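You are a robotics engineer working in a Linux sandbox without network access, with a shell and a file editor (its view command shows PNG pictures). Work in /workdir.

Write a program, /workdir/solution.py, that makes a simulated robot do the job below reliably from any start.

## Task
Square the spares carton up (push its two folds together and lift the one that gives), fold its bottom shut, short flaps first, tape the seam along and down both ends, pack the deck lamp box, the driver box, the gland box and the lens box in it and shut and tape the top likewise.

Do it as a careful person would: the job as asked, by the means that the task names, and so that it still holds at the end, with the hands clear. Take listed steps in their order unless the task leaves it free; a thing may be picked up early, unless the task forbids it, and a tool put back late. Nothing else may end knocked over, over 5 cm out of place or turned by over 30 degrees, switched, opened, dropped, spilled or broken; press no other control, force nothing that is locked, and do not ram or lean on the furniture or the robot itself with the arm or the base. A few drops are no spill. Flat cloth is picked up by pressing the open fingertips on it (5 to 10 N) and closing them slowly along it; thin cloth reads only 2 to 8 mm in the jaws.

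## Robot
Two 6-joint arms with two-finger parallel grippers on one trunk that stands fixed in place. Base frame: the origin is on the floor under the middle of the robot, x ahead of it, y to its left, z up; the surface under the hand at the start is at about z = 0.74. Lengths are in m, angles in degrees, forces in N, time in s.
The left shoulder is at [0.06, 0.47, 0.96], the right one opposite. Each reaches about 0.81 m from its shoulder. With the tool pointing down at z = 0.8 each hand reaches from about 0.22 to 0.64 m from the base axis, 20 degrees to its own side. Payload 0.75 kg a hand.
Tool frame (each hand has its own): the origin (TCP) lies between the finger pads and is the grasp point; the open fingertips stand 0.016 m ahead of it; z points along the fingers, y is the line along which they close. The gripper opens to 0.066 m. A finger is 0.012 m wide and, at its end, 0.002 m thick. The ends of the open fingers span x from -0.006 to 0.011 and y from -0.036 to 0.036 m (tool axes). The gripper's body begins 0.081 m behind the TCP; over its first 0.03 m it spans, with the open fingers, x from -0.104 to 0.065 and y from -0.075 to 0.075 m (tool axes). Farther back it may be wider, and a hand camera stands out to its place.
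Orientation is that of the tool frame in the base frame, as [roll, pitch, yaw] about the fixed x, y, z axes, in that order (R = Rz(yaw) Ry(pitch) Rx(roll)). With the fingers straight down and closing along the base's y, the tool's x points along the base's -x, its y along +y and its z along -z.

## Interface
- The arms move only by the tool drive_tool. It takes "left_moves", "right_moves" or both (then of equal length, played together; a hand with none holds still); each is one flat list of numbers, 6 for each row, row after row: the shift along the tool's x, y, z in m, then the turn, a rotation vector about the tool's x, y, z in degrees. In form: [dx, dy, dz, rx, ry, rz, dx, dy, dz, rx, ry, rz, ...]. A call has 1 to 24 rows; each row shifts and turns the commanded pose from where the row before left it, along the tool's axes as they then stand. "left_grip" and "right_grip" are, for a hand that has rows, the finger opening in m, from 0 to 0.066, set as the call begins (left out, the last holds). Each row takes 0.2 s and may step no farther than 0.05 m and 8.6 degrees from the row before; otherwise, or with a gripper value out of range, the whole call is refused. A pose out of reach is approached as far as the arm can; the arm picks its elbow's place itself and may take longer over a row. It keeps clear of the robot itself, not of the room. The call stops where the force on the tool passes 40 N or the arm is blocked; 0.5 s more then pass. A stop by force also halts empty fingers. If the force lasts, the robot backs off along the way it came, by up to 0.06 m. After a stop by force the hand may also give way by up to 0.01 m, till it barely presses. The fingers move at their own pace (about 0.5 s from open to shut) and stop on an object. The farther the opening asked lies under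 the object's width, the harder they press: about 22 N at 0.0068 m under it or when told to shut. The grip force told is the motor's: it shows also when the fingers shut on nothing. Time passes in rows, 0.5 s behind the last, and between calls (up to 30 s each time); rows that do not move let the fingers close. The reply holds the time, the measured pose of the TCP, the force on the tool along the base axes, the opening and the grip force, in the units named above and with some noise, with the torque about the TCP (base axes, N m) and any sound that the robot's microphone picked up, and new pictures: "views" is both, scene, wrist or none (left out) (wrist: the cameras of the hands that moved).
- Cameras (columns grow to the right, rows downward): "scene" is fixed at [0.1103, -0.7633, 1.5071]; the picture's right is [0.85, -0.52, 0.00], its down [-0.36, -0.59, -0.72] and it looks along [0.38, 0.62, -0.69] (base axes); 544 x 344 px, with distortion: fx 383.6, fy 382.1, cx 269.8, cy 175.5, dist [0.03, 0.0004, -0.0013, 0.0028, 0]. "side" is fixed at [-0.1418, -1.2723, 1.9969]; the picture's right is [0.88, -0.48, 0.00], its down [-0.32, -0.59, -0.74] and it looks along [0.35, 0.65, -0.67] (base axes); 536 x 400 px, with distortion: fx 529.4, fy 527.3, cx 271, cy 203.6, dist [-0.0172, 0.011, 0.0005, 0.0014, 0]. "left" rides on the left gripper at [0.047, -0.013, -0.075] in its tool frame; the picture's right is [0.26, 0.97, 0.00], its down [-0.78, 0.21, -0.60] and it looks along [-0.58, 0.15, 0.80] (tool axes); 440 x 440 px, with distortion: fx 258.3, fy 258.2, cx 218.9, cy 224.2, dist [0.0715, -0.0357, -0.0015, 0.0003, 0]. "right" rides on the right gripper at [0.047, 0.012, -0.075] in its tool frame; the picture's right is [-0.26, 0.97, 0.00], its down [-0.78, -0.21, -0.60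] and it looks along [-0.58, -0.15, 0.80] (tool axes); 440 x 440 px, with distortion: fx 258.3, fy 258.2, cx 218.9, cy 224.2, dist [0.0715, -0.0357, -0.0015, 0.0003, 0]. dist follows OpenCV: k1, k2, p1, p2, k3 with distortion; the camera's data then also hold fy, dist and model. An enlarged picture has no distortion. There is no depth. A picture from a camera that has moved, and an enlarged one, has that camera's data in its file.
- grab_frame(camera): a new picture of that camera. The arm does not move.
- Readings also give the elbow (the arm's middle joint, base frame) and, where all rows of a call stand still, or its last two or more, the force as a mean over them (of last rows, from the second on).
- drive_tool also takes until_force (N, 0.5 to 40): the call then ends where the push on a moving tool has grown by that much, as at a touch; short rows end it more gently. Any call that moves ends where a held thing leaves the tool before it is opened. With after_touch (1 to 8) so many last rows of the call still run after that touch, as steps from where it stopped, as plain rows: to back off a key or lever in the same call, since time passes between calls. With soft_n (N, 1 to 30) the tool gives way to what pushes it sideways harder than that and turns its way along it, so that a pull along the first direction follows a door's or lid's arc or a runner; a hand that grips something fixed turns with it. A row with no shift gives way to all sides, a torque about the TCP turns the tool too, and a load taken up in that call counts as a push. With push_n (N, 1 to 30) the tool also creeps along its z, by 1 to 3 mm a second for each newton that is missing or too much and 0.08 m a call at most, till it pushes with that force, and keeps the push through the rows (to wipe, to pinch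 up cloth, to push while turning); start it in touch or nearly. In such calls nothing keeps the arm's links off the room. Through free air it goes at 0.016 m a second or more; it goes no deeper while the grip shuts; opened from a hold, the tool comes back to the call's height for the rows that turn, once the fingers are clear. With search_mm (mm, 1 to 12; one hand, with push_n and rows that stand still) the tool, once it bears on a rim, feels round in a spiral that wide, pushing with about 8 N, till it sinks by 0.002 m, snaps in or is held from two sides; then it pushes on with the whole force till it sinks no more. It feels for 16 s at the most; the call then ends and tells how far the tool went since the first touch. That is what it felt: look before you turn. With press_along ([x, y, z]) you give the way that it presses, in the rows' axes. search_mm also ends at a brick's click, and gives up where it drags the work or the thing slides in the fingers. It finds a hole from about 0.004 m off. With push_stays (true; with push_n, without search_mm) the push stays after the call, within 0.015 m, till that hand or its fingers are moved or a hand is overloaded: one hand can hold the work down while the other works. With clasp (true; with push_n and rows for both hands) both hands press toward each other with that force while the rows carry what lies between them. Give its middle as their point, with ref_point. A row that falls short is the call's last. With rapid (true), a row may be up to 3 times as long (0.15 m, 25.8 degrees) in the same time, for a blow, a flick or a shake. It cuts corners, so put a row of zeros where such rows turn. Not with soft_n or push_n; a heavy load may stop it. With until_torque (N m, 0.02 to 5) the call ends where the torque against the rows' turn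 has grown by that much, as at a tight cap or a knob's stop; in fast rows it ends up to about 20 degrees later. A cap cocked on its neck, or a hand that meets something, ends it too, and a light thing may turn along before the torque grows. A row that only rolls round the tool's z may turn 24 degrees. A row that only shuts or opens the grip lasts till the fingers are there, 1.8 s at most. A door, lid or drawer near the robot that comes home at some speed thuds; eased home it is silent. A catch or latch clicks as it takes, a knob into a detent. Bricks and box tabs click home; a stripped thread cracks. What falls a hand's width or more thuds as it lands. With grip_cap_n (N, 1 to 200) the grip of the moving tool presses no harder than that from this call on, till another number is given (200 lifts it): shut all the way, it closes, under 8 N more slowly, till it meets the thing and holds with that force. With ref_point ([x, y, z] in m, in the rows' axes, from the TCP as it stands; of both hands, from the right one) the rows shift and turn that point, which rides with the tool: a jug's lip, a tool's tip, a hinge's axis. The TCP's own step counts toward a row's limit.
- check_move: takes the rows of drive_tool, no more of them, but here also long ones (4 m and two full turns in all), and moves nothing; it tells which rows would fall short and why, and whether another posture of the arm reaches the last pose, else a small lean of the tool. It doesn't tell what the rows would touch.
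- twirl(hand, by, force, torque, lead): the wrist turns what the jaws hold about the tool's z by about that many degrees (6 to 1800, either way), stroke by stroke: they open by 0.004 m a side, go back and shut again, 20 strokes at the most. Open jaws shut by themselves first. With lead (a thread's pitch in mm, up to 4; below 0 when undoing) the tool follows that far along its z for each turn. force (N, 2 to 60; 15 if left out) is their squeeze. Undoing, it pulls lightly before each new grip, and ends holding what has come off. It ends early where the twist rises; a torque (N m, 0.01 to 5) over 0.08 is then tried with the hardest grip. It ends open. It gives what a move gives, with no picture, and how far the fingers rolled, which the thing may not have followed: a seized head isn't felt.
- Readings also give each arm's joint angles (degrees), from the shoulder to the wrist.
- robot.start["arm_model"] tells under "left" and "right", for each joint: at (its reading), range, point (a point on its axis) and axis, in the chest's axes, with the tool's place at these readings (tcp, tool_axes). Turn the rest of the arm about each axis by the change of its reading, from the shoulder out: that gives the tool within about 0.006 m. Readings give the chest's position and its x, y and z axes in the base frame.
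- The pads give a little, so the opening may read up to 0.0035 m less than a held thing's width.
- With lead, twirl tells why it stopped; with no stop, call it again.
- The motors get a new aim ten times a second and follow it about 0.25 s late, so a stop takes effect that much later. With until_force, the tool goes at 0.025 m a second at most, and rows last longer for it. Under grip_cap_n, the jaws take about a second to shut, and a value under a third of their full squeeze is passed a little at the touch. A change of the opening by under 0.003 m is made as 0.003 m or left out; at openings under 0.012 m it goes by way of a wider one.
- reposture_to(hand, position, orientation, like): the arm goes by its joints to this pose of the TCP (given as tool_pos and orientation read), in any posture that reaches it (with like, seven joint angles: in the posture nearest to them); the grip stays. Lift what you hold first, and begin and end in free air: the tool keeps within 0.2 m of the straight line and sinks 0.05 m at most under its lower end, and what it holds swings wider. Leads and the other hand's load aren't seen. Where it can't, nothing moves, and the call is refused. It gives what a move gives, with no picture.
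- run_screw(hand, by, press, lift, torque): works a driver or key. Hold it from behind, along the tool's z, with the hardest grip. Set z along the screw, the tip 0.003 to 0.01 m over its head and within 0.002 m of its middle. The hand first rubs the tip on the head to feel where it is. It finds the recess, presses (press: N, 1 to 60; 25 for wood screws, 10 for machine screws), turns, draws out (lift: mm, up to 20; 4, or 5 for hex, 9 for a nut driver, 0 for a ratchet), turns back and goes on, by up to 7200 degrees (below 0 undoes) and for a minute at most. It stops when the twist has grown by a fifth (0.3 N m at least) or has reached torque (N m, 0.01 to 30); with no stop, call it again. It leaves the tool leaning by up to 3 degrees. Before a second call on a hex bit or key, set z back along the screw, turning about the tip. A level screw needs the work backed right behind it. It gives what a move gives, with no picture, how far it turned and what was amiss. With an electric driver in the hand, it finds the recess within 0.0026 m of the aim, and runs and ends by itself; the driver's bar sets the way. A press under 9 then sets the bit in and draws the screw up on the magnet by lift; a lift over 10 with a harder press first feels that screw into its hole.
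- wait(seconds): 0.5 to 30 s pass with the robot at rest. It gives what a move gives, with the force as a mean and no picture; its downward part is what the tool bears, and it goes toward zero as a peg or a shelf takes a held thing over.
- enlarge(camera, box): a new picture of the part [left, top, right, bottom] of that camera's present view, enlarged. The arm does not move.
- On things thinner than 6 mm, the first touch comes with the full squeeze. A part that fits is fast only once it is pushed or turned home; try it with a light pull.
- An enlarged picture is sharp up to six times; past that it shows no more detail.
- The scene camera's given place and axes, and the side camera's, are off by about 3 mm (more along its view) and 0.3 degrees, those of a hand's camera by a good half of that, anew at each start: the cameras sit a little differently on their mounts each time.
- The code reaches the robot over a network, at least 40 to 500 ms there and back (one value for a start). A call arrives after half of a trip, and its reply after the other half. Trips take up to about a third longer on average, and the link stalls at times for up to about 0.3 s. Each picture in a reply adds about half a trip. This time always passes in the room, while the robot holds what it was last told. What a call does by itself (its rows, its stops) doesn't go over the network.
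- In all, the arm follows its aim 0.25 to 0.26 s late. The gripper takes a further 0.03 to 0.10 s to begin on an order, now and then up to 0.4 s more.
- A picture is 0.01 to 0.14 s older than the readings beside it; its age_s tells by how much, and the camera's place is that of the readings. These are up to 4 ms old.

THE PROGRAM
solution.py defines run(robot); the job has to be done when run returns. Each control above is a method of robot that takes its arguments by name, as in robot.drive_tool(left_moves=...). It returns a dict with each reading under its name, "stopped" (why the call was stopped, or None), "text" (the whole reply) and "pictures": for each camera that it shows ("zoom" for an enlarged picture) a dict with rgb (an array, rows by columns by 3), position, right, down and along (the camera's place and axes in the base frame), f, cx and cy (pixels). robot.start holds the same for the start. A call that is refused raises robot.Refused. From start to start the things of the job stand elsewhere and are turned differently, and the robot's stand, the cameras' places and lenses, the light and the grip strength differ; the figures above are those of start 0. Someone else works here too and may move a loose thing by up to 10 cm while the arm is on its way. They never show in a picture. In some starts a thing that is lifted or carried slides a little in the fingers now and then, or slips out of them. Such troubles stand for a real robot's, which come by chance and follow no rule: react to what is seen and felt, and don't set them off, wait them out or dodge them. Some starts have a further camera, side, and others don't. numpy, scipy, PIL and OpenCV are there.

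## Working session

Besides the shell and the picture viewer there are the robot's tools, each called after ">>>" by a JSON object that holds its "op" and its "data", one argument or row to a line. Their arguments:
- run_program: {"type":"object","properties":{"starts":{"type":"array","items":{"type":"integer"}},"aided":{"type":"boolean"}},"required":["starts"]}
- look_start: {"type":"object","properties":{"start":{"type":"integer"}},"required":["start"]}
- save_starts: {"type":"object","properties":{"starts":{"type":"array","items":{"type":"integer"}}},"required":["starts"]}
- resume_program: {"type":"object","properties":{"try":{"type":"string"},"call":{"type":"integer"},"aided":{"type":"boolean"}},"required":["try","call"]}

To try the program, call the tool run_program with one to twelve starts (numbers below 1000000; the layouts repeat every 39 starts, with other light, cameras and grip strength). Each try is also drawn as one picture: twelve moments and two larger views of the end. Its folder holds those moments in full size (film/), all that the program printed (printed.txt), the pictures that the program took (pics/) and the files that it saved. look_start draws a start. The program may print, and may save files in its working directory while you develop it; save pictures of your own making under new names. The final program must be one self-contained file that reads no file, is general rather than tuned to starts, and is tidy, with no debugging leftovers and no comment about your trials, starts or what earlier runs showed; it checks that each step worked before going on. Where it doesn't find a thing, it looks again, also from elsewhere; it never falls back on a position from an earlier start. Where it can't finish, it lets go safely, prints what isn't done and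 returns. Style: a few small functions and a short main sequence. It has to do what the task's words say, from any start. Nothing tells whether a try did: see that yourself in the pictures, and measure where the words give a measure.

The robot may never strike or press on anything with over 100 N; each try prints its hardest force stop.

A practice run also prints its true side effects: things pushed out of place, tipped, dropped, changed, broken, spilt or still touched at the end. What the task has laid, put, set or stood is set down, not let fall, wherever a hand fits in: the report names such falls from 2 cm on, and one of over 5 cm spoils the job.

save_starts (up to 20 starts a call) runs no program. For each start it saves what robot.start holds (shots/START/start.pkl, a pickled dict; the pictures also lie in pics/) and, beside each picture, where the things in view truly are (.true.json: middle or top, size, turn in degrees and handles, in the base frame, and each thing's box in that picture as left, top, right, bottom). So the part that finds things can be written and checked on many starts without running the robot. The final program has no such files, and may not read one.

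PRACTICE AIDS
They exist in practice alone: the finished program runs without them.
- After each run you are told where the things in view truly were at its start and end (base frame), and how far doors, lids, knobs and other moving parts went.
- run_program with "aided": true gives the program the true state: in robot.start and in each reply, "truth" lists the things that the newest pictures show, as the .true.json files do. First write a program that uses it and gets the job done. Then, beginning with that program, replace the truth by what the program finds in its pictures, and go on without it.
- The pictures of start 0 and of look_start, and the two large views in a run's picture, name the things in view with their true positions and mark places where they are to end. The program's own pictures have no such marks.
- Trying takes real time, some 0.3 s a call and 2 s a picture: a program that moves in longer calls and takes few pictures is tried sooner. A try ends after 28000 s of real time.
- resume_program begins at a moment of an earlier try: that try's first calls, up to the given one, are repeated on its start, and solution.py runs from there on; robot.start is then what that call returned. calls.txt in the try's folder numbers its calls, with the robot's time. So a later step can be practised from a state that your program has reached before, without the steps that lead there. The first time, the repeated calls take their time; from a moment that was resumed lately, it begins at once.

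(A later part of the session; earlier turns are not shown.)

```bash
cd /workdir; cat dev/steps.py | head -420
```

```text
# ------------------------------------------------------------------- steps

def for_both(path_of):
    return {hand: path_of(hand) for hand in HANDS}


def part(paths, start, end=None):
    return {hand: path[start:end] for hand, path in paths.items()}


def hover(grasp):
    return moved(grasp, 0.03 * Z - 0.08 * grasp[1][:, 2])


def close_in(rig, hand, place, spot, grasp_at, lift):
    """Put the open fingers round a thing, after a look from just above; gives the grasp."""
    grasp = grasp_at(place)
    for _ in range(3):
        rig.travel(**{hand: [hover(grasp), up(grasp, 0.05), grasp, up(grasp, lift)]})
        open_fingers(rig, hand)
        aimed, place = grasp, spot(rig.look(hand), place)
        grasp = None if place is None else grasp_at(place)
        if grasp is None:
            break
        if steps_between(aimed, grasp, 0.02, 15) == 1:
            rig.move(**{hand: [up(grasp, 0.05), grasp]}, step=0.025)
            rig.settle(**{hand: grasp})
            return grasp
    raise Failed("a thing is no longer where it was seen")


def drag_flat(rig, flat, place):
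    """Press on the flat carton and slide it to the place; to turn it too, both hands have to reach it."""
    def path(hand, along, across):
        count = int(max(norm((flat.place - place) / (0.04, 0.04, 7)), 1)) + 2
        return [tips(c.at(along, across, 0.01), aim(c.az - 90 + 62 * MIRROR[hand], 74))
                for c in (flat.toward(place, share) for share in np.linspace(0, 1, count))]

    options = [{hand: path(hand, along, across) for hand, along in points.items()} for points in (
        {"left": 0.05, "right": -0.17}, {"right": -0.06}) for across in (0, 0.04, -0.04, 0.08)]
    paths = next((paths for paths in options if all(within_reach(hand, [up(path[0], 0.1), *path])
                                                    for hand, path in paths.items())), options[4])
    if "left" not in paths:
        rig.go_home("left")
    rig.travel(**{hand: [up(path[0], 0.1), *path] for hand, path in paths.items()})
    rig.move(**{hand: up(path[0], 0.03) for hand, path in paths.items()})
    rig.bear(**paths)
    rig.shift(**dict.fromkeys(paths, 0.1 * Z))


def fold_hook(flat, angle, ahead, down, lean=28):
    """Right fingertip at the flat carton's free fold, once that is lifted by the angle."""
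    across = np.clip(0.318 - flat.at(-0.262, 0, 0)[0], -0.02, 0.035)
    point = flat.at(ahead - 0.112 - 0.15 * cos(angle), across, 0.15 * sin(angle) + 0.002 - down)
    axes = spin(-flat.along * lean) @ aim(flat.az, 88, -45)
    return tips(point + 0.033 * axes[:, 1] * np.sign(axes[:, 1] @ flat.along) + 0.006 * axes[:, 0], axes)


def square_up(rig, flat):
    """The left hand backs one fold; the right pushes the other toward it, lifts it and bends it past square."""
    def backing(el, back=0.0, height=0.0):
        return tips(flat.at(0.111 + back, 0, height), aim(flat.az + 180, el))

    opened = 90 + flat.shear
    low = {"left": backing(72, 0.024), "right": fold_hook(flat, opened, -0.021, 0.002)}
    rig.travel(left=[up(low["left"], 0.1), low["left"]],
               right=[up(low["right"], 0.1), low["right"], fold_hook(flat, 90, 0, 0, 12), fold_hook(flat, 135, 0, 0, 12)])
    rig.move(**for_both(lambda hand: up(low[hand], 0.03)))
    rig.bear(**for_both(lambda hand: [low[hand]]))
    left, right = (rig.at(hand)[0][2] - low[hand][0][2] + 0.001 for hand in HANDS)

    def hooks(*rows):
        return [up(fold_hook(flat, max(angle, opened), *row), right) for angle, *row in rows]

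    rig.move(left=up(low["left"], left), right=up(low["right"], right))
    rig.move(left=backing(72, 0, left), step=0.01, right=hooks(
        (0, 0, 0.002), *[(angle, ahead, 0.002) for angle, ahead in (
            (0, 0.018), (7, 0.018), (15, 0.015), (20, 0.013), (30, 0.01), (40, 0.008), (50, 0.007))]))
    rig.move(left=[backing(el, 0, left + 0.001 * i) for i, el in enumerate((62, 54, 48, 45), 1)], step=0.01,
             right=hooks((60, 0.006, 0.002, 24), (70, 0.005, 0.005, 18), (80, 0.004, 0.01, 12), (88, 0.002, 0.016, 12)))
    rig.move(left=[moved(rig.goal("left"), out * flat.along + rise * Z) for out, rise in ((0.03, 0.01), (0.13, 0.15))])
    rig.move(right=hooks(*[(angle, 0.002, 0.016, 12) for angle in (100, 110, 120, 130, 135)]), step=0.01, rest=15)
    rig.move(right=hooks(*[(angle, 0, 0.008, 12) for angle in (125, 115, 105, 95)],
                         (85, 0, -0.01, 12), (80, 0, -0.06, 12)), step=0.01)


# For each stance, across and upward: where the hands clasp, and how far the carton reaches from its middle.
CLASP_POINT = ((0, 0.09), (0, 0.128), (-0.02, 0.09), (0, 0.085))
EXTENT = (((-0.127, 0.127), (-0.077, 0.077)), ((-0.077, 0.077), (-0.127, 0.053)),
          ((-0.127, 0.053), (-0.077, 0.077)), ((-0.077, 0.077), (-0.053, 0.053)))


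def tumble(rig, carton, place, turn=90):
    """Clasp the end walls, lift the carton, roll it forward by the turn and set it down at the place."""
    offset = vec(*CLASP_POINT[carton.stance]) - (0, MIDDLE_HEIGHT[carton.stance])
    corners = list(itertools.product(*EXTENT[carton.stance]))
    lift, slope, twist = (0.025, 12, 55) if turn else (0, 52, 0)

    def pose(hand, share, gap, lift=0.0, steeper=0):
        c, angle = carton.toward(place, share), turn * share
        roll = np.array([[cos(angle), sin(angle)], [-sin(angle), cos(angle)]])
        across, height = roll @ offset - (0, min(roll[1] @ corner for corner in corners))
        axes = aim(c.az + 180, slope) if hand == "left" else spin(c.along * (angle - twist)) @ aim(c.az, slope + steeper)
        return tips(c.at(END[hand] * gap / 2, across, height + lift), axes)

    paths = for_both(lambda hand: [
        pose(hand, 0, 0.4, 0.12, 13), pose(hand, 0, 0.29), pose(hand, 0, 0.24), pose(hand, 0, 0.211),
        *[pose(hand, share, 0.211, lift) for share in np.linspace(0, 1, 7)],
        pose(hand, 1, 0.211), pose(hand, 1, 0.29), pose(hand, 1, 0.4, 0.12, 13)])
    rig.travel(**paths)
    rig.move(**part(paths, 1, 3), grips={"left": 0, "right": OPEN})
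    rig.move(**part(paths, 3, 4), step=0.007)
    rig.move(**part(paths, 4, 11), step=0.02, turn=5)
    rig.move(**part(paths, 11, 13), step=0.01)
    rig.move(**part(paths, 13))


def slide(rig, carton, place):
    """Pinch both upright short flaps and slide the carton to the place."""
    def pinch(hand, share):
        c = carton.toward(place, share)
        return tips(c.at(END[hand] * 0.121, 0, c.rim + 0.044), spin(-c.across * END[hand] * 12) @ aim(c.az - 90, 90))

    paths = for_both(lambda hand: [up(pinch(hand, 0), 0.07), *[pinch(hand, share) for share in np.linspace(0, 1, 5)],
                                   up(pinch(hand, 1), 0.07)])
    rig.travel(**paths)
    rig.move(**part(paths, 1, 2), grips=for_both(lambda hand: OPEN), step=0.02)
    rig.grip(left=0, right=0)
    rig.move(**part(paths, 2, 6), step=0.015, turn=4)
    rig.grip(left=OPEN, right=OPEN)
    rig.move(**part(paths, 6))


def on_flap(hinge, inward, angle, radius, off):
    """A point off the outside of a flap that is folded inward by the angle."""
    return hinge + radius * (Z * cos(angle) + inward * sin(angle)) + off * (Z * sin(angle) - inward * cos(angle))


def fold_short_flaps(rig, carton):
    """Bend both short flaps well past flat, so that they stay down when they spring back."""
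    def pose(hand, angle, el, radius=0.042, off=0.005):
        inward = -END[hand] * carton.along
        return tips(on_flap(carton.at(END[hand] * 0.112, 0, carton.rim - 0.004), inward, angle, radius, off),
                    aim(azimuth(inward), el, 55))

    paths = for_both(lambda hand: [up(pose(hand, 0, 50, 0.055, 0.035), 0.06), *[pose(hand, *row) for row in (
        (0, 50, 0.055, 0.03), (0, 50, 0.055), (25, 50, 0.052), (50, 55, 0.048), (75, 62, 0.045), (100, 68), (120, 72),
        (136, 76), (149, 82), (110, 72), (85, 72), (80, 72, 0.042, 0.125))]])
    rig.travel(**paths)
    rig.move(**part(paths, 1, 2), grips=for_both(lambda hand: 0))
    rig.move(**part(paths, 2, 10), step=0.01, turn=4)
    rig.call("wait", seconds=5)
    rig.move(**part(paths, 10, 12), step=0.012, turn=4)
    rig.move(**part(paths, 12))


def fold_long_flaps(rig, carton):
    """Fold both long flaps flat; they spring back half way."""
    def pose(hand, angle, off=0.007):
        hinge = carton.at(0, END[hand] * 0.076, carton.rim)
        return tips(on_flap(hinge, -END[hand] * carton.across, angle, 0.054, off),
                    aim(carton.az + 160, 45, 90) if hand == "left" else aim(carton.az - 20, 55, 90))

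    def path(hand):
        first = max(carton.flaps[2 + HANDS.index(hand)] - 12, 0)
        return [up(pose(hand, first, 0.037), 0.07 * cos(first)), pose(hand, first, 0.028),
                *[pose(hand, angle) for angle in np.linspace(first, 94, 9)],
                pose(hand, 70), pose(hand, 45), up(pose(hand, 30, 0.027), 0.06)]

    paths = for_both(path)
    rig.travel(**paths)
    rig.move(**part(paths, 1, 2), grips=for_both(lambda hand: 0))
    rig.push_along(**part(paths, 1, 11))
    rig.call("wait", seconds=LONG_WAIT)
    rig.move(**part(paths, 11, 13), step=0.012)
    rig.move(**part(paths, 13))


LONG_WAIT = 8
# ---------------------------------------------------------------- tape gun

GUN_MIDDLE, GUN_MASS, GUN_SQUEEZE = vec(0.02, 0, 0), 0.43, 24
WALL, LEG = 0.126, 0.046


class Roller:
    """The roller of the held tape gun. Its rows give its place along the seam, its height over the top,
    and how the handle leans ahead and aside."""

    def __init__(self, rig, carton, grasp):
        self.rig, self.carton, self.grasp, self.row = rig, carton, grasp, vec(-0.17, 0.035, -40, 0)

    def pose(self, row):
        c, (along, height, lean, aside) = self.carton, row
        axes = spin(c.along * aside) @ spin(-c.across * lean) @ np.column_stack([-Z, -c.along, -c.across])
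        return c.at(along, 0, c.rim + 0.002 + height) + axes @ (self.grasp[0] - ROLLER), axes @ self.grasp[1]

    def path(self, *rows):
        return [self.pose(row) for a, b in zip((self.row, *rows), rows)
                for row in np.linspace(a, b, int(abs(b[2] - a[2]) / 8) + 2)[1:]]

    def go(self, *rows, step=0.008):
        """Follow the rows; tells whether tape was heard to come off the roll."""
        self.rig.heard = ""
        self.rig.move(right=self.path(*rows), step=step, turn=4.5)
        self.row = vec(*rows[-1])
        return "rip" in self.rig.heard

    def nudge(self, along=0.0, height=0.0):
        return self.go(self.row + (along, height, 0, 0))

    def place(self):
        """Where the roller is by the readings: along the seam, and over the top."""
        (point, axes), (at, turn), c = self.rig.at("right"), self.grasp, self.carton
        way = point + axes @ turn.T @ (ROLLER - at) - c.at(0, 0, c.rim + 0.002)
        return way @ c.along, way[2]


def on_gun(place):
    return vec(*place[:2], GUN_HEIGHT) + spin(Z * place[2]) @ GUN_GRASP[0], spin(Z * place[2]) @ GUN_GRASP[1]


def lifted(grasp):
    """High over the grasp, and no farther out than the arm reaches there."""
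    out = (grasp[0] - SHOULDER["right"]) * (1, 1, 0)
    return moved(grasp, 0.3 * Z - unit(out) * max(norm(out) - 0.43, 0))


def take_gun(rig, homes):
    """Pick the gun up by its handle; it is to go back to where it was first taken from."""
    grasp = close_in(rig, "right", find_gun(rig), spot_gun, on_gun, 0.15)
    homes.append(grasp)
    rig.grip(right=0, squeeze=GUN_SQUEEZE)
    if not 0.019 < rig.width("right") < 0.027:
        raise Failed("the fingers missed the tape gun's handle")
    arm = rig.arms["right"]
    arm.load, arm.taken_from = (GUN_MASS, GUN_GRASP[1].T @ (GUN_MIDDLE - GUN_GRASP[0])), homes[0]
    rig.move(right=up(grasp, 0.15), step=0.015)
    rig.move(right=lifted(grasp), step=0.025)


def carrying(azimuth, pitch=10):
    """Joint angles that hold the right hand high, its jaws pointing upward by the pitch."""
    return vec(azimuth, -25, 125, 0, -10 - pitch, 0)


def right_the_gun(rig, carton):
    """Point the jaws upward till the drooping gun has sunk square to them, and bring it to the carton."""
    roller, pitch = Roller(rig, carton, GUN_GRASP), 58
    for _ in range(3):
        rig.swing("right", carrying(0, pitch))
        rig.call("wait", seconds=1.5)
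        rig.reposture("right", *roller.path(roller.row, (-WALL, -LEG, -65, 6), (0, 0, 0, 0), (WALL, 0, 78, 15)))
        roller.grasp = see_held_gun(rig, carton)
        droop = np.degrees(np.arcsin(roller.grasp[1][0, 2]))
        if droop < 4:
            return roller
        pitch = min(pitch + droop + 5, 88)
    raise Failed("the tape gun sits askew in the hand")


def return_gun(rig):
    """Lay the gun back, a little short of its place: it droops, and slides ahead as it settles."""
    pose = rig.arms["right"].taken_from
    pose = moved(pose, -0.008 * pose[1] @ GUN_GRASP[1][0])
    rig.swing("right", carrying(rig.arms["right"].q[0] - 10))
    rig.swing("right", carrying(0))
    rig.reposture("right", lifted(pose), up(pose, 0.16), pose)
    rig.move(right=up(pose, 0.16), step=0.03)
    rig.move(right=up(pose, 0.002), step=0.01)
    rig.arms["right"].load = NO_LOAD
    rig.move(right=pose)
    rig.release("right")
    rig.move(right=up(pose, 0.15))


def hold_flaps(rig, carton):
    """Press both long flaps flat with the open left fingers, either side of the gap between them."""
    across = FLAP / 2 * (sin(carton.flaps[3]) - sin(carton.flaps[2]))
    path = [tips(carton.at(0.01, share * across, carton.rim + height), aim(carton.az + 180, 45))
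            for share, height in ((1, 0.1), (1, 0.065), (1, 0.035), (0, -0.03))]
    rig.travel(left=path)
    rig.move(left=path[1], grips={"left": OPEN})
    rig.settle(left=path[1])
    rig.move(left=path[2:], step=0.008)
    if not 0.026 < rig.at("left")[0][2] - path[-1][0][2] < 0.046:
        raise Failed("the flaps don't lie flat")


def hold_aside(rig, carton):
    """Move the left hand's hold off the seam, out of the roller's way."""
    def pose(along, across, height):
        return tips(carton.at(along, across, carton.rim + height), aim(carton.az + 118, 38))

    rig.move(left=[up(rig.goal("left"), 0.07), pose(0.07, 0.07, 0.04), pose(0.04, 0.058, 0.02)], grips={"left": 0})
    rig.move(left=pose(0.04, 0.058, -0.03), step=0.01)


def tape_first_end(roller):
    """Push the roller against the near end till the tape takes, roll it up the wall and onto the top."""
    lean = -62 if roller.carton.stance == UPRIGHT else -70
    roller.go(roller.row, (-WALL - 0.02, -LEG, lean, 6), step=0.02)
    stuck = any(roller.nudge(push) for push in (0.019, *[0.003] * 9))
    along, onto = roller.row[0] + 0.003, np.clip(roller.place()[0] + WALL, 0, 0.012) - 0.102
    if not (roller.go((along, -LEG, lean, 6), (along + 0.001, -0.025, -70, 6), (along + 0.002, 0, -70, 6),
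                      (-0.112, 0.022, -65, 0), (-0.11, 0.022, 0, 0), (onto, 0.02, 0, 0)) or stuck):
        raise Failed("the tape didn't take")


def tape_along(roller, to):
    """Bear down on the roller and run it along the seam; should it sink, it has dropped off the edge."""
    for _ in range(8):
        along, height = roller.row[0], roller.place()[1]
        missing = 0.013 - (height - roller.row[1])
        if height < -0.016:
            roller.go((along, 0.02, 0, 0), (along + 0.012, 0.02, 0, 0))
        elif missing > 0.002:
            roller.nudge(height=-min(missing, 0.013))
        else:
            roller.go((to, roller.row[1], 0, 0))
            return
    raise Failed("the roller didn't meet the top")


def tape_second_end(rig, roller):
    """Push the roller against the far end: the gun turns in the jaws, so that it runs down the wall. Then cut."""
    shut = rig.width("right")
    roller.go((0.1, 0.011, 10, 0), (0.108, 0.011, 65, 0), (0.13, 0.005, 78, 8), (0.136, -0.013, 78, 15), (0.106, -0.013, 78, 15))
    while roller.row[0] > 0.07 and rig.width("right") < shut + 0.0034:
        roller.nudge(-0.006)
    roller.grasp, roller.row = (roller.grasp[0], spin(Z * 15) @ roller.grasp[1]), vec(WALL + 0.01, -LEG, 60, 15)
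    roller.go((0.16, -0.035, 55, 5), (0.2, -0.035, 35, -5), (0.25, -0.03, 15, -5), (0.19, 0.03, 5, 0), step=0.012)


def lay_tape(rig, carton):
    roller = right_the_gun(rig, carton)
    hold_flaps(rig, carton)
    tape_first_end(roller)
    tape_along(roller, -0.05)
    hold_aside(rig, carton)
    tape_along(roller, 0.03)
    tape_along(roller, 0.098)
    tape_second_end(rig, roller)
    return_gun(rig)
    rig.shift(left=0.1 * Z + 0.06 * carton.along)


# ------------------------------------------------------------------- boxes

PACKING_EL, FLOOR, EASY_SPOT = 65, 0.008, vec(0.42, 0.15)
# In the carton: where each box comes down, where it is slid to, and its place across.
PACKING = {"lens box": (0.028, 0.028, 0.022), "deck lamp box": (-0.028, 0.026, 0.036),
           "gland box": (0.026, 0.026, -0.031), "driver box": (-0.031, -0.031, 0.026)}


def box_grasp(name, place, els=(90, 80, 70, 60, 50), ahead=0.0, height=0.012):
    """The best grasp across the box that the left arm reaches, if any."""
    options = []
    for el, turn in itertools.product(els, range(0, 360, 90 if name == "deck lamp box" else 180)):
        az = place[2] + turn
        grasp = tips(vec(*place[:2], TABLE + height) + ahead * heading(az), aim(az, el))
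        if within_reach("left", [hover(grasp), up(grasp, 0.05), grasp]):
            options.append((abs(wrap(az - azimuth(grasp[0] - SHOULDER["left"]))) / 20 - el, grasp))
    return min(options, key=lambda o: o[0])[1] if options else None


def packing_grasp(name, place):
    return box_grasp(name, place, [PACKING_EL], 0.036 - abs(PACKING[name][2]), BOXES[name][2] - 0.011)


def take_box(rig, name, place, grasp_at, lift):
    grasp = close_in(rig, "left", place, partial(spot_box, name), partial(grasp_at, name), lift)
    rig.grip(left=0)
    if not -0.005 < rig.width("left") - BOXES[name][1] < 0.004:
        raise Failed(f"the fingers missed the {name}")
    rig.arms["left"].taken_from = grasp
    rig.move(left=up(grasp, lift))
    return grasp


def set_box_down(rig, pose):
    rig.travel(left=[up(pose, 0.08), pose])
    rig.move(left=[up(pose, 0.015), up(pose, 0.001)], step=0.015)
    rig.release("left")
    rig.move(left=up(pose, 0.1))


def drag_box(rig, name, place):
    """Press on a box that the left hand can't get round, and slide it toward a spot where it can."""
    way = vec(*(EASY_SPOT - place[:2]), 0)
    start = vec(*place[:2], TABLE + BOXES[name][2]) - 0.005 * unit(way)
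    points = [start + share * way * min(1, 0.14 / norm(way)) for share in (0, 0.5, 1)]
    for el, hand, inward in itertools.product((70, 60, 50, 44, 38), HANDS, (False, True)):
        path = [tips(point, aim(190 if inward else azimuth(point - SHOULDER[hand]), el)) for point in points]
        path = [up(path[0], 0.08), up(path[0], 0.012), *[up(pose, -0.009) for pose in path], up(path[-1], 0.09)]
        if within_reach(hand, path):
            rig.travel(**{hand: path})
            rig.move(**{hand: path[1:5]}, step=0.012, grips={hand: 0.018})
            rig.move(**{hand: path[5]})
            return rig.go_home("right")
    raise Failed(f"the {name} is out of reach")


def park(rig, name, boxes, places):
    """Stand the box out of the carton's way, by the left arm; gives its new place."""
    if box_grasp(name, boxes[name]) is None:
        return drag_box(rig, name, boxes[name])
    grasp = take_box(rig, name, boxes[name], box_grasp, 0.08)
    x = max(places.parking, key=lambda x: min([0.08] + [norm((x, PARKING_Y) - place[:2])
                                                        for other, place in boxes.items() if other != name]))
    el = np.degrees(np.arcsin(min(-grasp[1][2, 2], 1)))
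    set_box_down(rig, tips(vec(x, PARKING_Y, TABLE + 0.012), aim(-90, el)))
    return vec(x, PARKING_Y, 90)


def pack(rig, name, place, carton):
    """Set the box down in the carton, clear of where the short flaps will be bent in."""
    first, last, across = PACKING[name]
```

```bash
cd /workdir; sed -n '420,$p' dev/steps.py; cat dev/things.py dev/find.py
```

```text
    first, last, across = PACKING[name]
    side, height = np.sign(across), max(FLOOR + BOXES[name][2] - 0.011, 0.028)

    def pose(along, lift):
        return tips(carton.at(along, side * 0.036, height + lift), aim(carton.az - 90 * side, PACKING_EL))

    way = [pose(first, 0.19), pose(first, 0.02), pose(first, 0.003), pose(last, 0.002)]
    take_box(rig, name, place, packing_grasp, 0.2)
    rig.travel(left=way)
    rig.move(left=way[1], step=0.025)
    rig.move(left=way[2:], step=0.01)
    rig.release("left", BOXES[name][1] + 0.008)
    rig.move(left=pose(last, 0.18), step=0.025)
    return True


# ------------------------------------------------------------------ things

LYING, BOTTOM_UP, ON_SIDE, UPRIGHT = range(4)
MIDDLE_HEIGHT = (0.077, 0.127, 0.077, 0.053)
BOXES = {"lens box": vec(0.088, 0.044, 0.026), "deck lamp box": vec(0.052, 0.052, 0.042),
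         "gland box": vec(0.066, 0.05, 0.032), "driver box": vec(0.075, 0.046, 0.03)}
GUN_HEIGHT, ROLLER, GUN_GRASP = TABLE + 0.029, vec(0.1415, -0.05, 0), tips(vec(-0.042, -0.018, -0.023), aim(0, 95, 180))
END = {"left": 1, "right": -1}
PARKING_Y = 0.285


class Places:
    """Where the work is done: x, y and the carton's heading; farther out where the table's edge is."""

    def __init__(self, edge):
        out = max(edge - 0.18, 0) / 2
        self.squaring, self.bottom_up, self.on_side, self.upright, self.packing = out * X + (
            (0.33, -0.03, 90), (0.335, -0.05, 90), (0.355, -0.06, 95), (0.335, -0.04, 95), (0.335, 0.035, 100))
        self.taping = vec(0.315, -0.125, 112) + out * vec(1, 0.3, 160)
        self.parking = np.arange(max(edge + 0.045, 0.285), 0.605, 0.002)


class Carton:
    """Where the carton is, and how many quarter turns it has made about its long side."""

    def __init__(self, stance, x, y, az, shear=0.0, *flaps):
        self.stance, self.place, self.az, self.shear, self.flaps = stance, vec(x, y, az), az, shear, flaps or (0, 0, 0, 0)
        self.along, self.across = heading(az), heading(az - 90)
        self.rim = MIDDLE_HEIGHT[stance] + 0.05

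    def at(self, along, across, height):
        return vec(*self.place[:2], TABLE + height) + along * self.along + across * self.across

    def near(self, place, tolerance):
        return norm((self.place - place) / tolerance) < 1

    def folded(self, short, long):
        return Carton(self.stance, *self.place, 0, short, short, long, long)

    def model(self):
        axes = np.column_stack([self.along, self.across, Z * cos(self.shear) + self.along * sin(self.shear)])
        if self.stance in (LYING, ON_SIDE):
            width = 0.254 if self.stance == LYING else 0.179
            return block(self.at(0, width / 2 - 0.127, 0) + 0.0775 * axes[:, 2], axes, (0.229, width, 0.155))
        hinges = [(end * 0.113 * self.along, 0.074 * self.across) for end in (1, -1)]
        hinges += [(end * 0.077 * self.across, 0.112 * self.along) for end in (1, -1)]
        flaps = [panel(self.at(0, 0, self.rim) + out - half, 2 * half, FLAP * (Z * cos(angle) - unit(out) * sin(angle)))
                 for (out, half), angle in zip(hinges, self.flaps)]
        return np.concatenate([block(self.at(0, 0, self.rim / 2 + 0.001), axes, (0.229, 0.155, self.rim + 0.002)), flaps])

    def toward(self, place, share):
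        return Carton(self.stance, *(self.place + share * (vec(*place) - self.place)))


def gun_model(middle, axes):
    roll = drum(middle + axes @ vec(0.034, 0.0095, 0), axes, 0.053, 0.05)
    handle = block(middle + axes @ vec(-0.089, -0.018, 0), axes, (0.129, 0.022, 0.034))
    tape = panel(middle + axes @ vec(0.074, 0.044, -0.024), axes @ vec(0.072, -0.082, 0), axes @ vec(0, 0, 0.048))
    return np.concatenate([roll, handle, [tape]])


# ------------------------------------------------------------------- finding

RED, ORANGE, BLUE, GREEN = (1.15, 1.0, 0.18), (1.5, -0.45, 0.45), (-1.05, 0, 0.25), (-0.5, -1.05, 0.2)
TAPE = (1.5, -0.45, 0.35)
COLOURS = {"lens box": RED, "deck lamp box": BLUE, "gland box": ORANGE, "driver box": GREEN}


def patches(view, image, height, size, low, high):
    """Middles of the strongest patches of about that size on a level."""
    seen, places = plan([view], [image], height, 0.005, low, high)
    seen = ndimage.gaussian_filter(np.nan_to_num(seen), size / 0.015, mode="constant")
    peaks = (seen == ndimage.maximum_filter(seen, 15)) & (seen > 0.015)
    return places[peaks][np.argsort(-seen[peaks])[:3], :2]


def surroundings(last, low, high):
    """Where to search: around the place where a thing was last seen, if there is one."""
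    return (low, high) if last is None else (last[:2] - 0.15, last[:2] + 0.15)


def face_points(face, count):
    one, other = np.meshgrid(*[np.linspace(0.03, 0.97, count)] * 2)
    return face[0] + one.reshape(-1, 1) * (face[1] - face[0]) + other.reshape(-1, 1) * (face[3] - face[0])


def best_fit(views, images, model, guesses, spread, spans=SPANS, enough=0.88):
    """Values and quality of the best of the fits from several guesses."""
    best = (None, -1)
    for guess in guesses:
        best = max(best, fit([copy.copy(view) for view in views], images, model, guess, spread, spans), key=lambda f: f[1])
        if best[1] > enough:
            break
    return best


def glimpses(name, view, last=None):
    """Places on the table at which the box's colour shows."""
    return patches(view, view.colour(*COLOURS[name]), BOXES[name][2], 0.06, *surroundings(last, (0.15, -0.35), (0.76, 0.42)))


def spot_box(name, view, last=None):
    """Place and turn of a box on the table, if the view shows it."""
    size, colours = BOXES[name], {other: view.colour(*colour) for other, colour in COLOURS.items()}
    others = ndimage.binary_opening(np.argmax([np.full_like(view.tint, 0.5), colours[name], *colours.values()], 0) > 1)

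    def model(place):
        return block(vec(*place[:2], TABLE + size[2] / 2), spin(Z * place[2]), size)

    for near in glimpses(name, view, last):
        things, scale = view.thing(near), view.lens[0, 0] / norm(view.eye - vec(*near, TABLE)) / 1000
        image = np.where(ndimage.binary_dilation(others, iterations=2), 0, things)
        seen, places = plan([view], [image], size[2] * 0.7, 0.003, near - 0.07, near + 0.07)
        seen[np.linalg.norm(places[..., :2] - near, axis=2) > 0.066] = 0
        rough = find_patch(seen, places, size[:2] + 0.008, range(0, 180, 15))
        guesses = [rough + (0, 0, turn) for turn in (0, 90, 45)] + [vec(*near, rough[2])]
        place, quality = best_fit([view], [image], model, guesses if last is None else [*guesses, last],
                                  vec(0.02, 0.02, 30), [int(mm * scale) + 3 for mm in (16, 10, 6, 3, 2)])
        top = face_points(model(place)[-1], 16)
        if quality > 0.6 and np.isfinite(view.sample(things, 1.1 * top - 0.1 * top.mean(0))).mean() > 0.93:
            shares = {other: np.mean(view.sample(colour, top)) for other, colour in colours.items()}
            if max(shares, key=shares.get) == name and np.mean(view.sample(view.tint, top) < 0.22) > 0.25:
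                return place
    return None


def spot_gun(view, last=None):
    """Place and turn of the tape gun on the table, if the view shows it."""
    def model(place):
        return gun_model(vec(*place[:2], GUN_HEIGHT), spin(Z * place[2]))

    colours = np.maximum(view.colour(*RED), view.colour(*ORANGE))
    for near in patches(view, colours, 0.04, 0.1, *surroundings(last, (0.18, -0.9), (0.72, -0.3))):
        image, scale = view.thing(near, 0.3), view.lens[0, 0] / norm(view.eye - vec(*near, TABLE)) / 1000

        def handle(yaw):
            points = vec(*near, TABLE + 0.04) + np.linspace((-0.18, -0.027, 0), (-0.075, -0.027, 0), 12) @ spin(Z * yaw).T
            return np.nansum(view.sample(colours + 0.3 * image, points))

        yaw = max(range(-180, 180, 4), key=handle)
        guess = vec(*near, yaw) - spin(Z * yaw) @ vec(0.034, 0.0095, 0)
        guesses = [guess + (0, 0, turn) for turn in (0, 8, -8)]
        place, quality = best_fit([view], [image], model, guesses if last is None else [last, *guesses],
                                  vec(0.02, 0.02, 15), [int(mm * scale) + 3 for mm in (25, 14, 8, 4, 2)], 0.7)
        if quality > 0.5:
            return place
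    return None


def open_fingers(rig, *hands):
    if any(rig.width(hand) < OPEN - 0.005 for hand in hands):
        rig.grip(**{hand: OPEN for hand in hands})


def look_at(rig, target, distance, **directions):
    """Views of the target by the named hands, each along its azimuth and elevation."""
    rig.travel(**{hand: [nearest_viewing_pose(hand, target, *direction, distance)] for hand, direction in directions.items()})
    open_fingers(rig, *directions)
    return [rig.look(hand) for hand in directions]


def views_from_both_sides(rig, target):
    for az, el, distance in ((58, 50, 0.43), (42, 60, 0.46), (70, 45, 0.46)):
        try:
            views = look_at(rig, target, distance, left=(-az, el), right=(az, el))
        except Failed:
            rig.go_home(*HANDS)
        else:
            yield views


def find_table_edge(rig):
    """How far ahead the table begins."""
    for y, az in ((0.15, -50), (0.25, -20), (0.1, -75)):
        view, = look_at(rig, vec(0.36, y, TABLE), 0.48, left=(az, 62))
        seen, places = plan([view], [view.tint], 0, 0.004, (0.11, 0.12), (0.4, 0.38))
        rise = np.convolve(np.median(np.nan_to_num(seen), 0), np.repeat((0.2, -0.2), 5), "valid")
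        if rise.max() > 0.12:
            return places[0, rise.argmax() + 5, 0] - 0.002
    raise Failed("the table's edge wasn't found")


def find_boxes(rig, names, carton=None):
    """Places of the named boxes. Where a colour shows but no whole box, that spot is looked at from other sides."""
    sights = [(0.38, 0.15, -50), (0.42, 0.25, -80), (0.48, 0.05, -60), (0.44, 0.25, -15), (0.3, 0.05, -70),
              (0.42, -0.08, -75), (0.54, 0.2, -35)]
    boxes, sights, hints = {}, sights[1:] + sights[:1] if carton else sights, {}
    while sights and len(boxes) < len(names):
        x, y, az = next((spots for name, spots in hints.items() if spots and name not in boxes), sights).pop(0)
        view, = look_at(rig, vec(x, y, TABLE), 0.48, left=(az, 62))
        if carton:
            view.hide(carton.model())
        for name in set(names) - set(boxes):
            if (place := spot_box(name, view)) is not None:
                boxes[name] = place
            elif name not in hints and len(spots := glimpses(name, view)):
                hints[name] = [(*spots[0], az) for az in (-85, -120, -45)]
    return boxes


def find_gun(rig):
    for x, y, az in ((0.42, -0.6, -10), (0.42, -0.45, 15), (0.4, -0.7, -35), (0.32, -0.55, 0)):
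        place = spot_gun(*look_at(rig, vec(x, y, TABLE), 0.44, right=(az, 64)))
        if place is not None:
            return place
    raise Failed("the tape gun wasn't found")


def see_held_gun(rig, carton):
    """The right tool's pose on the gun that it holds, as the left camera shows it."""
    def grasp(values):
        return GUN_GRASP[0] + values[:3], aim(0, 95 + values[3], 180)

    def model(values):
        (point, axes), (at, turn) = rig.at("right"), grasp(values)
        return gun_model(point - axes @ turn.T @ at, axes @ turn.T)

    for turn, el in ((0, 35), (-12, 45), (8, 28)):
        view, = look_at(rig, rig.at("right")[0] - 0.04 * Z, 0.45, left=(carton.az + 180 + turn, el))
        image = view.unless_robot(np.maximum(view.colour(*RED), view.colour(*TAPE)))
        values, quality = best_fit([view], [image], model, [vec(-0.003, 0, 0, el) for el in (3, -8, 13, -20, -33)],
                                   vec(0.005, 0.001, 0.005, 15), (11, 8, 5, 4), 0.55)
        if quality > 0.33 and abs(values[0]) < 0.018:
            return grasp(values)
    raise Failed("the tape gun wasn't seen in the hand")


def see_flat(rig, flat):
    for views in views_from_both_sides(rig, flat.at(-0.075, 0, 0.05)):
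        place, quality = best_fit(views, [view.card() for view in views], flat_model,
                                  [flat.place - (0, 0, 90), spot_flat(views)], vec(0.03, 0.03, 10))
        if quality > 0.75:
            return Carton(LYING, *place + (0, 0, 90), -90)
    raise Failed("the flat carton wasn't found")


def see_carton(rig, *expected):
    """The carton as it is, given what it may be like; it keeps the views that showed it."""
    for views in views_from_both_sides(rig, expected[0].at(0, 0, 0.1)):
        images, fits = [view.card() for view in views], []
        rough = find_patch(*plan(views, images, 0.08, 0.01), (0.25, 0.19), np.arange(-40, 41, 10) + expected[0].az)
        for guess in expected:
            values, quality = best_fit(
                views, images, lambda values: Carton(guess.stance, *values).model(),
                [vec(*place, guess.shear, *guess.flaps) for place in (guess.place, rough)],
                vec(0.03, 0.03, 10, 12 if guess.stance == LYING else 0.01, 6, 6, 12, 12), enough=0.8)
            fits.append((quality, Carton(guess.stance, *values)))
            if quality > 0.82:
                break
        quality, carton = max(fits, key=lambda f: f[0])
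        if quality > 0.65:
            carton.views = views
            return carton
    raise Failed("the carton wasn't found")


def boxes_inside(rig, carton):
    """The boxes whose colours show inside the open carton."""
    floor = face_points(panel(carton.at(-0.09, -0.06, 0.035), 0.18 * carton.along, 0.12 * carton.across), 40)
    found = set()
    for az, el in ((-60, 88), (-20, 82), (-80, 80)):
        view, = look_at(rig, carton.at(0, 0, 0.03), 0.44, left=(az, el))
        shares = {name: np.nanmean(view.sample(view.colour(*colour), floor)) for name, colour in COLOURS.items()}
        rig.shares = shares
        found |= {name for name, share in shares.items() if share > 0.012}
        if len(found) == len(BOXES):
            break
    return found


def is_taped(carton):
    """Whether the long flaps are shut, and tape lies along the seam and down both ends."""
    def share(views, places):
        def looks(view, across):
            points = np.array([carton.at(along, across, carton.rim + height) for along, height in places])
            return np.array([view.sample(layer, points) for layer in (view.tint, np.log(view.rgb[..., 0]))])

        change = [looks(view, 0) - (looks(view, 0.05) + looks(view, -0.05)) / 2 for view in views]
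        return np.mean(np.any([(np.abs(tint) > 0.18) | (light > 0.13) for tint, light in change], 0))

    shares = [share(carton.views, [(along, 0.002) for along in np.linspace(-0.1, 0.1, 21)])]
    shares += [share([view], [(END[view.hand] * 0.115, -depth) for depth in np.linspace(0.008, 0.034, 8)]) for view in carton.views]
    carton.shares = shares
    return min(carton.flaps[2:]) > 80 and min(shares) > 0.8
```

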